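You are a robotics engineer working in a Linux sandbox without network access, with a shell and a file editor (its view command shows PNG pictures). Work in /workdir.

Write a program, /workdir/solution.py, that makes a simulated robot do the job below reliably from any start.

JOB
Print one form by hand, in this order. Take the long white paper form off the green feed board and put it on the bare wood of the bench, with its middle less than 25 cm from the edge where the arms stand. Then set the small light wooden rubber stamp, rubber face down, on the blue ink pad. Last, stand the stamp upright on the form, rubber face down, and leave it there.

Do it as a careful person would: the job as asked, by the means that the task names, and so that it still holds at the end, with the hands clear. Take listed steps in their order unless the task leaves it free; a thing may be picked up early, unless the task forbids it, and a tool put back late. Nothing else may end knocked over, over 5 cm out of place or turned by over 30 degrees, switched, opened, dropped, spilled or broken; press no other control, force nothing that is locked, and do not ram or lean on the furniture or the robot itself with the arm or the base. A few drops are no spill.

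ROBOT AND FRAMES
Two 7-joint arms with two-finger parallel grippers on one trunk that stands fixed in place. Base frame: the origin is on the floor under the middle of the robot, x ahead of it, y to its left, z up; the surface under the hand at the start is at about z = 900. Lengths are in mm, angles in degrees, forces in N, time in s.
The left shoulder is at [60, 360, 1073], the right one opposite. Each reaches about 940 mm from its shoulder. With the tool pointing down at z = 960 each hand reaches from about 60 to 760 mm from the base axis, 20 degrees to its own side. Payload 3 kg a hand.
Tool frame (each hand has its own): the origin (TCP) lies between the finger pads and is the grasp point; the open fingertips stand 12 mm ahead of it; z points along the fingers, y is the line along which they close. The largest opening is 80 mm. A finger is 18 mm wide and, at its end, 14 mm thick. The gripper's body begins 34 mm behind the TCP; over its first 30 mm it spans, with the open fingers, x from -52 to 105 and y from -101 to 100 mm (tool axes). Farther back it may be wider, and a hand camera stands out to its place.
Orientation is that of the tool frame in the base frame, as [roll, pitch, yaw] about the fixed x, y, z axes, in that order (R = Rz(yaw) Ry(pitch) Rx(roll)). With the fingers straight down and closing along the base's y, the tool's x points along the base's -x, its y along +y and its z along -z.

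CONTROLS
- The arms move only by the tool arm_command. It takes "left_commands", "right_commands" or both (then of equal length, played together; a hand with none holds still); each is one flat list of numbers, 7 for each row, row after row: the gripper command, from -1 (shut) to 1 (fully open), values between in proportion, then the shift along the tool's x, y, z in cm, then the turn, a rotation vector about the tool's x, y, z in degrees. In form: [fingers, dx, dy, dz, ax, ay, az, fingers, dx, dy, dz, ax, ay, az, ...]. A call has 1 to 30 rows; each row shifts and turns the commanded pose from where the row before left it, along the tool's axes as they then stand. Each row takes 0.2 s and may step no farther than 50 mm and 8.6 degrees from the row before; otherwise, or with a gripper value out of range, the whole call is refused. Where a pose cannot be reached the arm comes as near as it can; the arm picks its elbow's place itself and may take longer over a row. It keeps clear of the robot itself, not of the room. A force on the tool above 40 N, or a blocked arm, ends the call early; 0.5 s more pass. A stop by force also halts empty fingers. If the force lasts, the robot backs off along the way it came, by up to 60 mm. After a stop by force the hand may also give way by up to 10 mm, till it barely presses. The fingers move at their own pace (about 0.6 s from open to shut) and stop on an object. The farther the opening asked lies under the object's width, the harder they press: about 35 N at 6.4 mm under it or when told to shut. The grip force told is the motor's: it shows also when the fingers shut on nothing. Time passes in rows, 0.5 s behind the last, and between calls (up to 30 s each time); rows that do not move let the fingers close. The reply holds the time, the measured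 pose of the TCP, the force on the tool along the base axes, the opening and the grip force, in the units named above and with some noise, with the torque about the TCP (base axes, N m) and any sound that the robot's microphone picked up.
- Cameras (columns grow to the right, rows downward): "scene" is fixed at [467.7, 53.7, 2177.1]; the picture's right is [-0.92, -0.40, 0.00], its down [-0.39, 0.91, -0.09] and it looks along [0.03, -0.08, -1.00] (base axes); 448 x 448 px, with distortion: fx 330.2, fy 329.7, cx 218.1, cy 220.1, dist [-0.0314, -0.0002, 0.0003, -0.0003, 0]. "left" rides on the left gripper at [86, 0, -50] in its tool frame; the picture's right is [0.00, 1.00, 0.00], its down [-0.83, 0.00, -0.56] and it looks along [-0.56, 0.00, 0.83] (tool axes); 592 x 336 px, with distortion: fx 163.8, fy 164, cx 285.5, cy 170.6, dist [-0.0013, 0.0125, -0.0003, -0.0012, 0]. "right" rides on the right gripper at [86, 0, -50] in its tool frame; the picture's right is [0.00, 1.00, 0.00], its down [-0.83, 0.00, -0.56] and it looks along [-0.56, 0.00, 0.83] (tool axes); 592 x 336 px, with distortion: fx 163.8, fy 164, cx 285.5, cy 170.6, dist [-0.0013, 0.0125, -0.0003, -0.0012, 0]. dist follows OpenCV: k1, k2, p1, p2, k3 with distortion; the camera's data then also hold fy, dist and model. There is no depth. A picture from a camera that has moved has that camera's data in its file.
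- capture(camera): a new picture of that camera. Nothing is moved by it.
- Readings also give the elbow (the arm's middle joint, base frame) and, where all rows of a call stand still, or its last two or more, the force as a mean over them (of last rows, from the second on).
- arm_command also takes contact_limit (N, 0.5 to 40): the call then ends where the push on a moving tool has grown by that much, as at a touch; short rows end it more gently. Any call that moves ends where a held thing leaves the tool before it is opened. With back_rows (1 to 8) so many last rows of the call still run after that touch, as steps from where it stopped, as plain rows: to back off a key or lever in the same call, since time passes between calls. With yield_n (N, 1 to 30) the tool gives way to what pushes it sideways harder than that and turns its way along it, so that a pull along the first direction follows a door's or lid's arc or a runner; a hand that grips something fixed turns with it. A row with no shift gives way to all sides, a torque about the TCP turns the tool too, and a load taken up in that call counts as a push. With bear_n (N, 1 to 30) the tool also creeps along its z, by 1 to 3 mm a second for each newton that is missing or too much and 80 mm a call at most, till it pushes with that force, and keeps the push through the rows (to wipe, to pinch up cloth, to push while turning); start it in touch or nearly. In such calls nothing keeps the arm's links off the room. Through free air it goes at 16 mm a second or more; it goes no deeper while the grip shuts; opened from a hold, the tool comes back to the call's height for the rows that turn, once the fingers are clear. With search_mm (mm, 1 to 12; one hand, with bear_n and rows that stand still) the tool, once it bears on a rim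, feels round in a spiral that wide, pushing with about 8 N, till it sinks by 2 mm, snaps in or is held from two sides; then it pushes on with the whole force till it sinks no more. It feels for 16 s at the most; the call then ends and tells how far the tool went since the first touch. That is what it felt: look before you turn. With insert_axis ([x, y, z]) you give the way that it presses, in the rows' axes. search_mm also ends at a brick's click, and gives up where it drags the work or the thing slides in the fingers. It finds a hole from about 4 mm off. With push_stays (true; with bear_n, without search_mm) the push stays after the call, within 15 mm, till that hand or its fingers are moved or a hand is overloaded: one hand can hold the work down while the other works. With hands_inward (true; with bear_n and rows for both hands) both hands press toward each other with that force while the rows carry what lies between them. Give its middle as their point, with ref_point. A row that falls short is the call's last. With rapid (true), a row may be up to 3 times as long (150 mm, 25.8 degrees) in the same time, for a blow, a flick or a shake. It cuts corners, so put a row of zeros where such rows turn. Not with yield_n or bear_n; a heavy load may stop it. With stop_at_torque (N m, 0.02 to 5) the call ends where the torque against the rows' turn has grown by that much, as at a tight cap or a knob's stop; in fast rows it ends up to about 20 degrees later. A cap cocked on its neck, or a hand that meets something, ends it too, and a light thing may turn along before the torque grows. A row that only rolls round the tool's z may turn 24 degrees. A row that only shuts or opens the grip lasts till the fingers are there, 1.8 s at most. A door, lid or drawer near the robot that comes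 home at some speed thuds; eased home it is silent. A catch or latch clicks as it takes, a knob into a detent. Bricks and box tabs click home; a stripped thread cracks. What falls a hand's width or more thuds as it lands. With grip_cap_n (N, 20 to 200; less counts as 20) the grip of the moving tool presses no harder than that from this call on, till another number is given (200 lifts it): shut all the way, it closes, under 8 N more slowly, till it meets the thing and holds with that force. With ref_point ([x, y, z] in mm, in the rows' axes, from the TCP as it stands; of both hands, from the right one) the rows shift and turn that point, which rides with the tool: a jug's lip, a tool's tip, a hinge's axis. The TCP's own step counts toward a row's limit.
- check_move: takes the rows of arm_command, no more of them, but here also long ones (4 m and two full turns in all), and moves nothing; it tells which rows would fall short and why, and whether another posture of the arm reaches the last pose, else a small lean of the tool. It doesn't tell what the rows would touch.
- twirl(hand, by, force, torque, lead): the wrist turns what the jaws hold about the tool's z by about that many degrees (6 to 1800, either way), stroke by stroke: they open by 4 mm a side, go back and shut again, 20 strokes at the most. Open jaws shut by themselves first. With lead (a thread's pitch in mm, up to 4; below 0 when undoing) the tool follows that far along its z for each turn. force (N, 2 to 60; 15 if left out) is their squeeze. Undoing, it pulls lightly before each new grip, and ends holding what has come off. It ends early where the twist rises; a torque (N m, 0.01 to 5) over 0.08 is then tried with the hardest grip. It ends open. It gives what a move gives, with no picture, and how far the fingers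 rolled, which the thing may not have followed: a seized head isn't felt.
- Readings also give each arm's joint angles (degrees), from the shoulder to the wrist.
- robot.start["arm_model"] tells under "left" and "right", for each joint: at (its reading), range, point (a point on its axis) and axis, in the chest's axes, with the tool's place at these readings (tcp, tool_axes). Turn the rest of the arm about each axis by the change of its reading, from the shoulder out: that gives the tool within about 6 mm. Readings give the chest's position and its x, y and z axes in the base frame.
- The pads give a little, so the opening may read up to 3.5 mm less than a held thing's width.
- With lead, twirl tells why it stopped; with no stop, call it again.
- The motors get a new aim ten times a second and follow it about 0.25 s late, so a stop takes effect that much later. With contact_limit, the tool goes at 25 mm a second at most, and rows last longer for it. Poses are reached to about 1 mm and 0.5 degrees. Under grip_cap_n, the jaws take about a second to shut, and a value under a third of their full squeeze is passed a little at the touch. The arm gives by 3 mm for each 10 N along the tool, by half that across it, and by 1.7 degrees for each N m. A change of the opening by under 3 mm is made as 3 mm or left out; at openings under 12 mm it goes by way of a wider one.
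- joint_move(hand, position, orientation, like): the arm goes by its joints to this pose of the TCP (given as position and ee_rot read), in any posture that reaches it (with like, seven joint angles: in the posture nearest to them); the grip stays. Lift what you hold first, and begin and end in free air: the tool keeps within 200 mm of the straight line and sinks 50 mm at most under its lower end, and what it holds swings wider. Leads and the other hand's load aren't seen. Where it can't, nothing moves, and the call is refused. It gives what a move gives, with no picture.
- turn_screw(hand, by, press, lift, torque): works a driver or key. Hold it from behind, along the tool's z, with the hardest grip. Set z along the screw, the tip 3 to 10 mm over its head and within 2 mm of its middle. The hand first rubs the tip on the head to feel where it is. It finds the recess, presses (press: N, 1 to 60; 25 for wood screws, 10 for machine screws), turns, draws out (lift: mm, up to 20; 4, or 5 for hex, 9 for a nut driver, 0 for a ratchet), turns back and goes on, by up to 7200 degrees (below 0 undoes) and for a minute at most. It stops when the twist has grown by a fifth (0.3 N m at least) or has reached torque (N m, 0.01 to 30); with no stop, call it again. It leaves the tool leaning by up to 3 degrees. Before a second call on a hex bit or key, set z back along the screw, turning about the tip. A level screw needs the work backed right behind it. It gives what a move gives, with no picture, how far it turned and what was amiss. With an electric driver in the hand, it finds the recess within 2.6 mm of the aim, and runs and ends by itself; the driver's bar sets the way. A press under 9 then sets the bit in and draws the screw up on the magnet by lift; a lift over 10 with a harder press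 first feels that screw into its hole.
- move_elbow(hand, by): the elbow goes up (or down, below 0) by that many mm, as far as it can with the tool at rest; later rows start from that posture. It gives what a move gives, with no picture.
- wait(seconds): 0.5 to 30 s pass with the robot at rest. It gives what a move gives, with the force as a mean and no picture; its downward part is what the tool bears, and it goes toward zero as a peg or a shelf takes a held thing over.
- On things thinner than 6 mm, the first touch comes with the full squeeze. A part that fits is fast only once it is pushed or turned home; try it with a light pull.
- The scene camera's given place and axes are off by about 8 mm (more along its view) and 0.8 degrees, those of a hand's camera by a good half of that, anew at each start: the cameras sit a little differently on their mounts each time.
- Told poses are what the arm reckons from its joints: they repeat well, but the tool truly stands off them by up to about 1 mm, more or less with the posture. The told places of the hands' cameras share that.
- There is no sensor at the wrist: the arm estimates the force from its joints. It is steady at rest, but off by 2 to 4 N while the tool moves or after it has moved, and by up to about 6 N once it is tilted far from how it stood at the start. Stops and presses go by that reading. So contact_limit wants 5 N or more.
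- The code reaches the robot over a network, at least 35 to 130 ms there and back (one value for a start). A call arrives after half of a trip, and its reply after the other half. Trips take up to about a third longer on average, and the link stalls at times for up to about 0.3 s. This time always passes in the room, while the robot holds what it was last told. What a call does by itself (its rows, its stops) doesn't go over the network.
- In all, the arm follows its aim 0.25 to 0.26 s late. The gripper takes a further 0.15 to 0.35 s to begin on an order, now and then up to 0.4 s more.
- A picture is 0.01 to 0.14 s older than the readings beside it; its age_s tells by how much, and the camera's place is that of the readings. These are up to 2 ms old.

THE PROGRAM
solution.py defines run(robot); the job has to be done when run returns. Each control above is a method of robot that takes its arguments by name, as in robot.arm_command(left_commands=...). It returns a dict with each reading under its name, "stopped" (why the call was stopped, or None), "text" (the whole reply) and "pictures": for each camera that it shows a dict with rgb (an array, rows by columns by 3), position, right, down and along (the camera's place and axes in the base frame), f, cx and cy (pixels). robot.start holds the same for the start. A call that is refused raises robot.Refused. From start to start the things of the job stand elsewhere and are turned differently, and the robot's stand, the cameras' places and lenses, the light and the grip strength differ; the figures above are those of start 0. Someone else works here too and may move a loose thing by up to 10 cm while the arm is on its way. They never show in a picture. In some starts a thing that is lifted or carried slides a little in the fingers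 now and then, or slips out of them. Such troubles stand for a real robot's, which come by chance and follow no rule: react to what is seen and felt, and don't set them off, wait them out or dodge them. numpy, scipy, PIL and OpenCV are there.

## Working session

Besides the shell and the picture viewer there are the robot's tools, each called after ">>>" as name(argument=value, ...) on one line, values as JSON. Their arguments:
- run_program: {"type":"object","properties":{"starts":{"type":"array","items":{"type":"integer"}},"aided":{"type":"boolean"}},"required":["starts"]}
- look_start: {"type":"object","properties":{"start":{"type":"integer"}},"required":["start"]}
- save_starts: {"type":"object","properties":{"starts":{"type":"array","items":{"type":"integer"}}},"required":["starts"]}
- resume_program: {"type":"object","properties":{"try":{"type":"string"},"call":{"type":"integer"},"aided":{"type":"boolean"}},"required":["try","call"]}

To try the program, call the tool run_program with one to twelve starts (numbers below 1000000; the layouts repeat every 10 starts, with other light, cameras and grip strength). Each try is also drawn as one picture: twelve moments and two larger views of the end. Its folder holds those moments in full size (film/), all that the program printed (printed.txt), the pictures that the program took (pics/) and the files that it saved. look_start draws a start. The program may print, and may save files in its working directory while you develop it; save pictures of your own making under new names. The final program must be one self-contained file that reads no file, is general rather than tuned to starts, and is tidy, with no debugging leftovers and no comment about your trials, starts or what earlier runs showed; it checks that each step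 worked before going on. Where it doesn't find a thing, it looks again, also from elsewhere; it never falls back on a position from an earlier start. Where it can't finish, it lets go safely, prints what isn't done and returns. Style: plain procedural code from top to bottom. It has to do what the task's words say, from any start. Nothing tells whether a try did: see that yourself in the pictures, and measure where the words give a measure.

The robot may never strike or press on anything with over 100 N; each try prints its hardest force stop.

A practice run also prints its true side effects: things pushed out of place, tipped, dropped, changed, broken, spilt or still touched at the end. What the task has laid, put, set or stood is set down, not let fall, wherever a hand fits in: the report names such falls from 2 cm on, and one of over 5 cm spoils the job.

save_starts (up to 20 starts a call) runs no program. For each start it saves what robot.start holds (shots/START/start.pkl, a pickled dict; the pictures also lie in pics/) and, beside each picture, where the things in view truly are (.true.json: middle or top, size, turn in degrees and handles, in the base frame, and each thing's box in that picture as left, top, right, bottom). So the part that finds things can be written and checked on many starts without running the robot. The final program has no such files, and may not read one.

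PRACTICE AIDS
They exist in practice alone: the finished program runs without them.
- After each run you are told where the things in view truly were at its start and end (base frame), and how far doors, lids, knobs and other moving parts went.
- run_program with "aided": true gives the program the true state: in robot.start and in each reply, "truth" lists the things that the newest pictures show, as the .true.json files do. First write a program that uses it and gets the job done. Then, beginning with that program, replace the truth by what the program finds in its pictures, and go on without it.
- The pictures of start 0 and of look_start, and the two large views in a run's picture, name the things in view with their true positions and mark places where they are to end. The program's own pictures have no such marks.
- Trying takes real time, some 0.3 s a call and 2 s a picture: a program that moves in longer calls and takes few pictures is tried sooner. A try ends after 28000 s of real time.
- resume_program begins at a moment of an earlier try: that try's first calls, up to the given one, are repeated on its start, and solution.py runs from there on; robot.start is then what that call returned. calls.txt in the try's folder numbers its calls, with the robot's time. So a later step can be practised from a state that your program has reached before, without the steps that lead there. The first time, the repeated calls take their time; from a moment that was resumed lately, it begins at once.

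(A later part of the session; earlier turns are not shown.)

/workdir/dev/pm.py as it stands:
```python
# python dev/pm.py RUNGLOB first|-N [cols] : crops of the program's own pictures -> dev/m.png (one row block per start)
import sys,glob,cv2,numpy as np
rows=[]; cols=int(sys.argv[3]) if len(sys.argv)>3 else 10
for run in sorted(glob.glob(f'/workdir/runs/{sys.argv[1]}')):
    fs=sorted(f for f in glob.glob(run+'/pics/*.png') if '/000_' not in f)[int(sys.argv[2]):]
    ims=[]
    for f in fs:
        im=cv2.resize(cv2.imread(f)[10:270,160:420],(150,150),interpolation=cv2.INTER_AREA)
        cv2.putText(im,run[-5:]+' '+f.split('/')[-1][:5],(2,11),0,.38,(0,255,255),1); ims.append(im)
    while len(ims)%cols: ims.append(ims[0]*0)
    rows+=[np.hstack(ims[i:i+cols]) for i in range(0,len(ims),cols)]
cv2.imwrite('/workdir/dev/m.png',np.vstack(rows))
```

```bash
cd /workdir && python dev/pm.py '027_start90[0-4]*' 12 10 && cp dev/m.png dev/m_a.png && python dev/pm.py '027_start90[5-9]*' 12 10 && cp dev/m.png dev/m_b.png; python -c "
from PIL import Image
for n in 'ab': print(Image.open(f'dev/m_{n}.png').size)"
```

```text
(1500, 1350)
(1500, 1350)
```

View /workdir/dev/m_a.png

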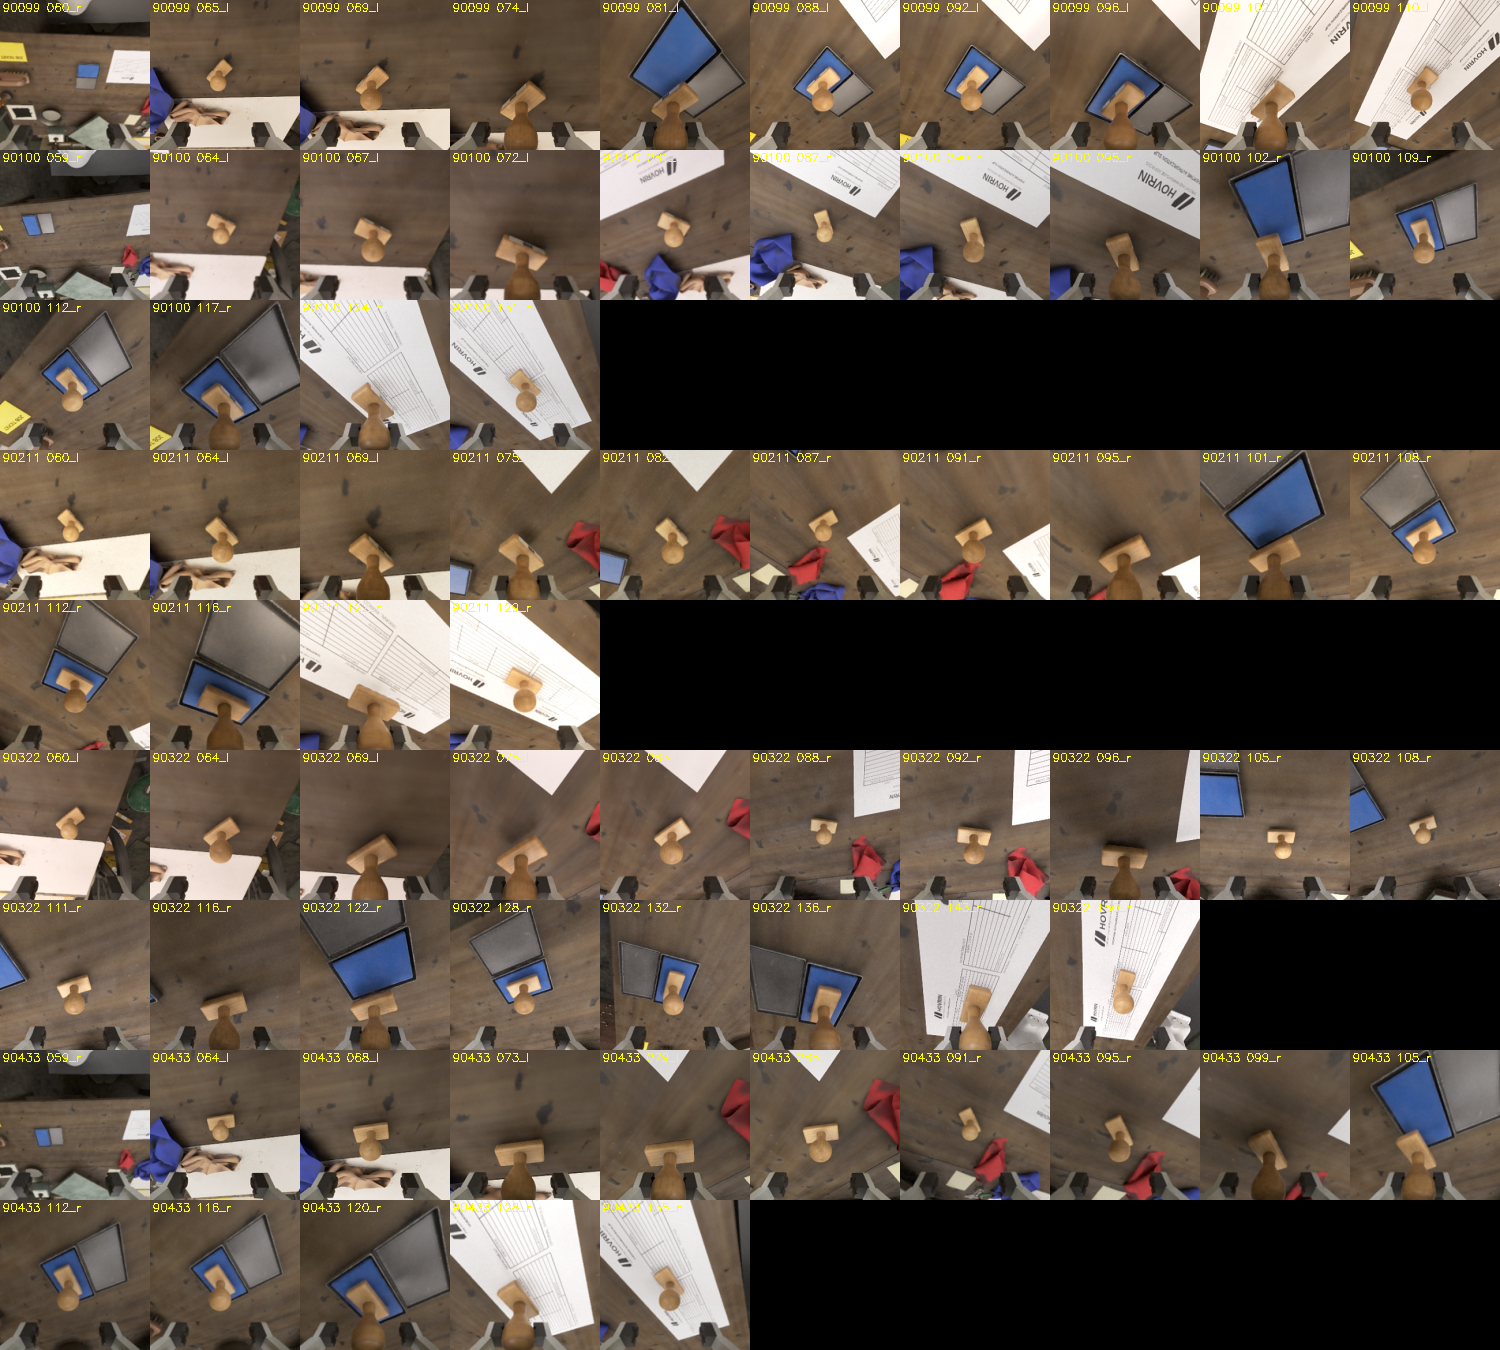

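View /workdir/dev/m_b.png

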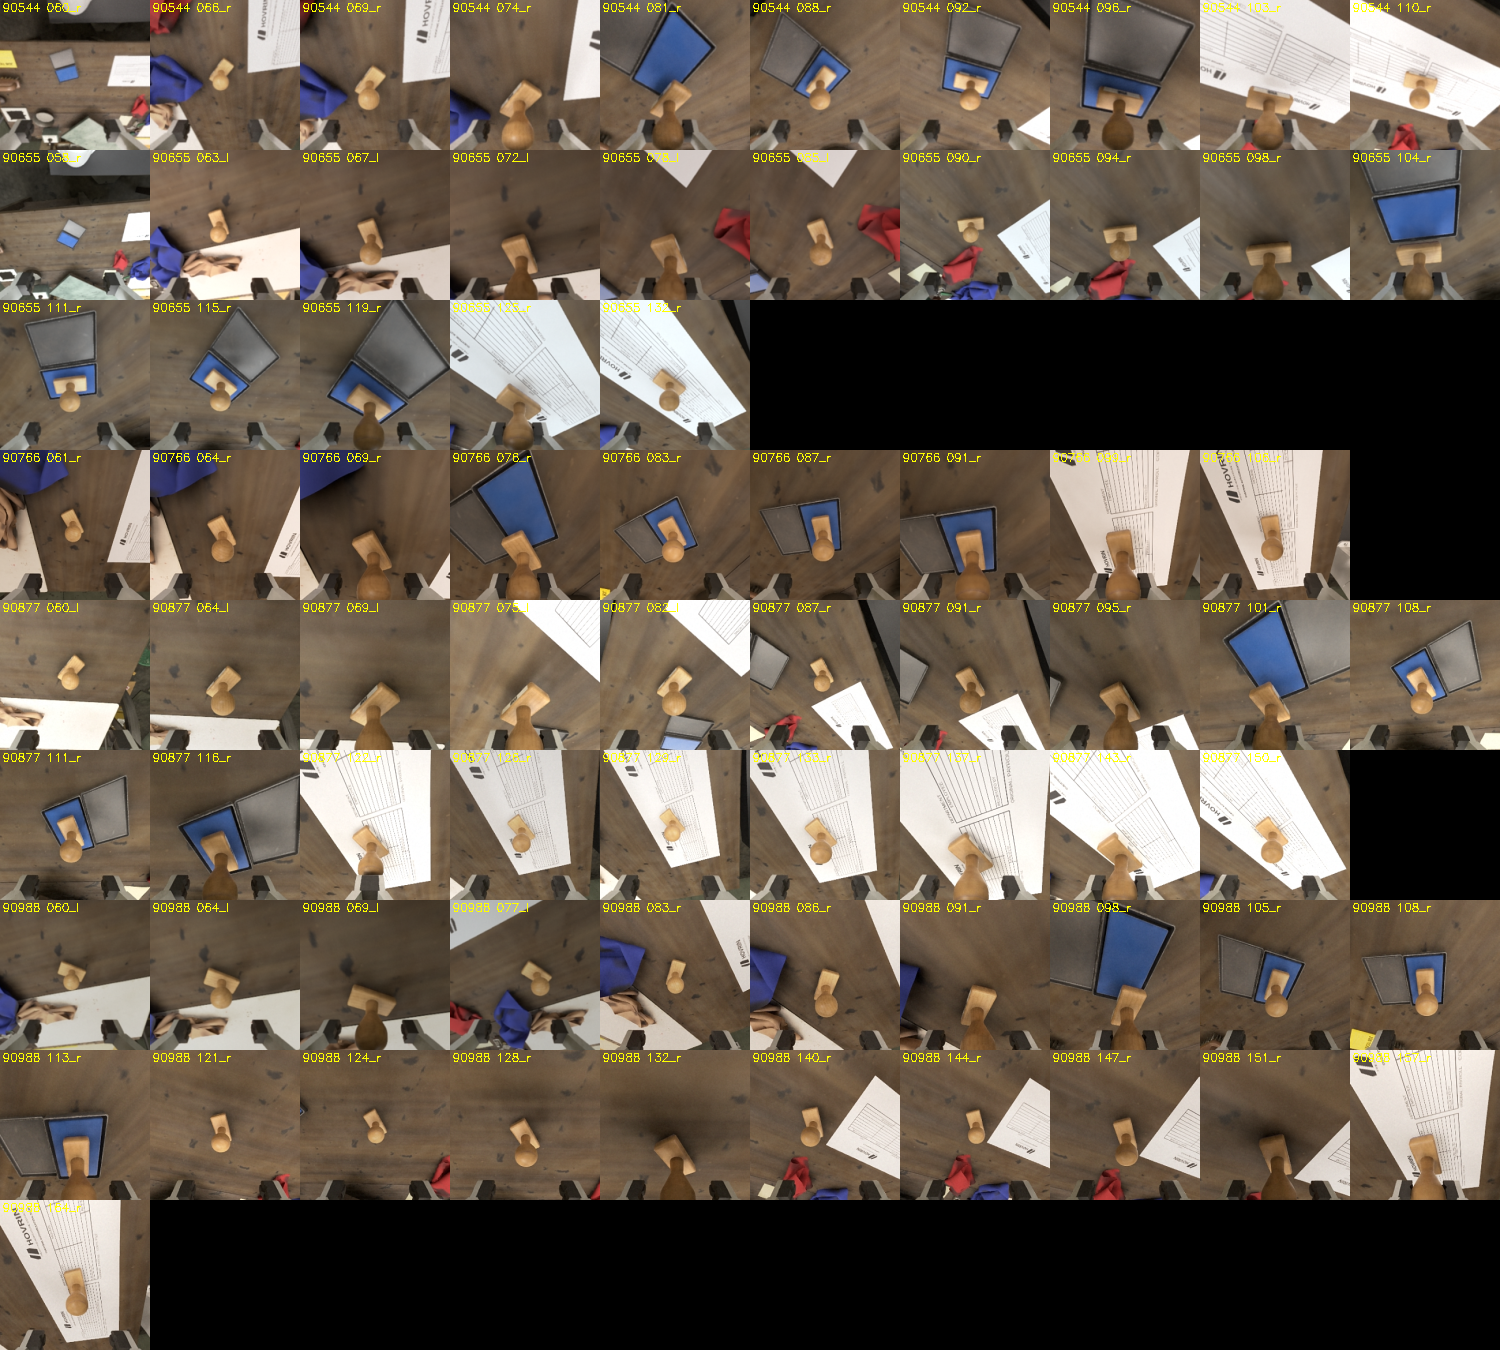

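```bash
cd /workdir && for d in runs/027_*; do echo "== $d"; cat $d/printed.txt; done
```

```text
== runs/027_start90099
The form lies on the bench with the inked stamp standing on it.
== runs/027_start90100
The stamp has slipped from the left hand.
The form lies on the bench with the inked stamp standing on it.
== runs/027_start90211
The form lies on the bench with the inked stamp standing on it.
== runs/027_start90322
The stamp has slipped from the right hand.
The form lies on the bench with the inked stamp standing on it.
== runs/027_start90433
The form lies on the bench with the inked stamp standing on it.
== runs/027_start90544
The form lies on the bench with the inked stamp standing on it.
== runs/027_start90655
The form lies on the bench with the inked stamp standing on it.
== runs/027_start90766
The form lies on the bench with the inked stamp standing on it.
== runs/027_start90877
The stamp has slipped from the right hand.
The form lies on the bench with the inked stamp standing on it.
== runs/027_start90988
The stamp has slipped from the left hand.
The stamp has slipped from the right hand.
The stamp has slipped from the right hand.
The form lies on the bench with the inked stamp standing on it.
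```

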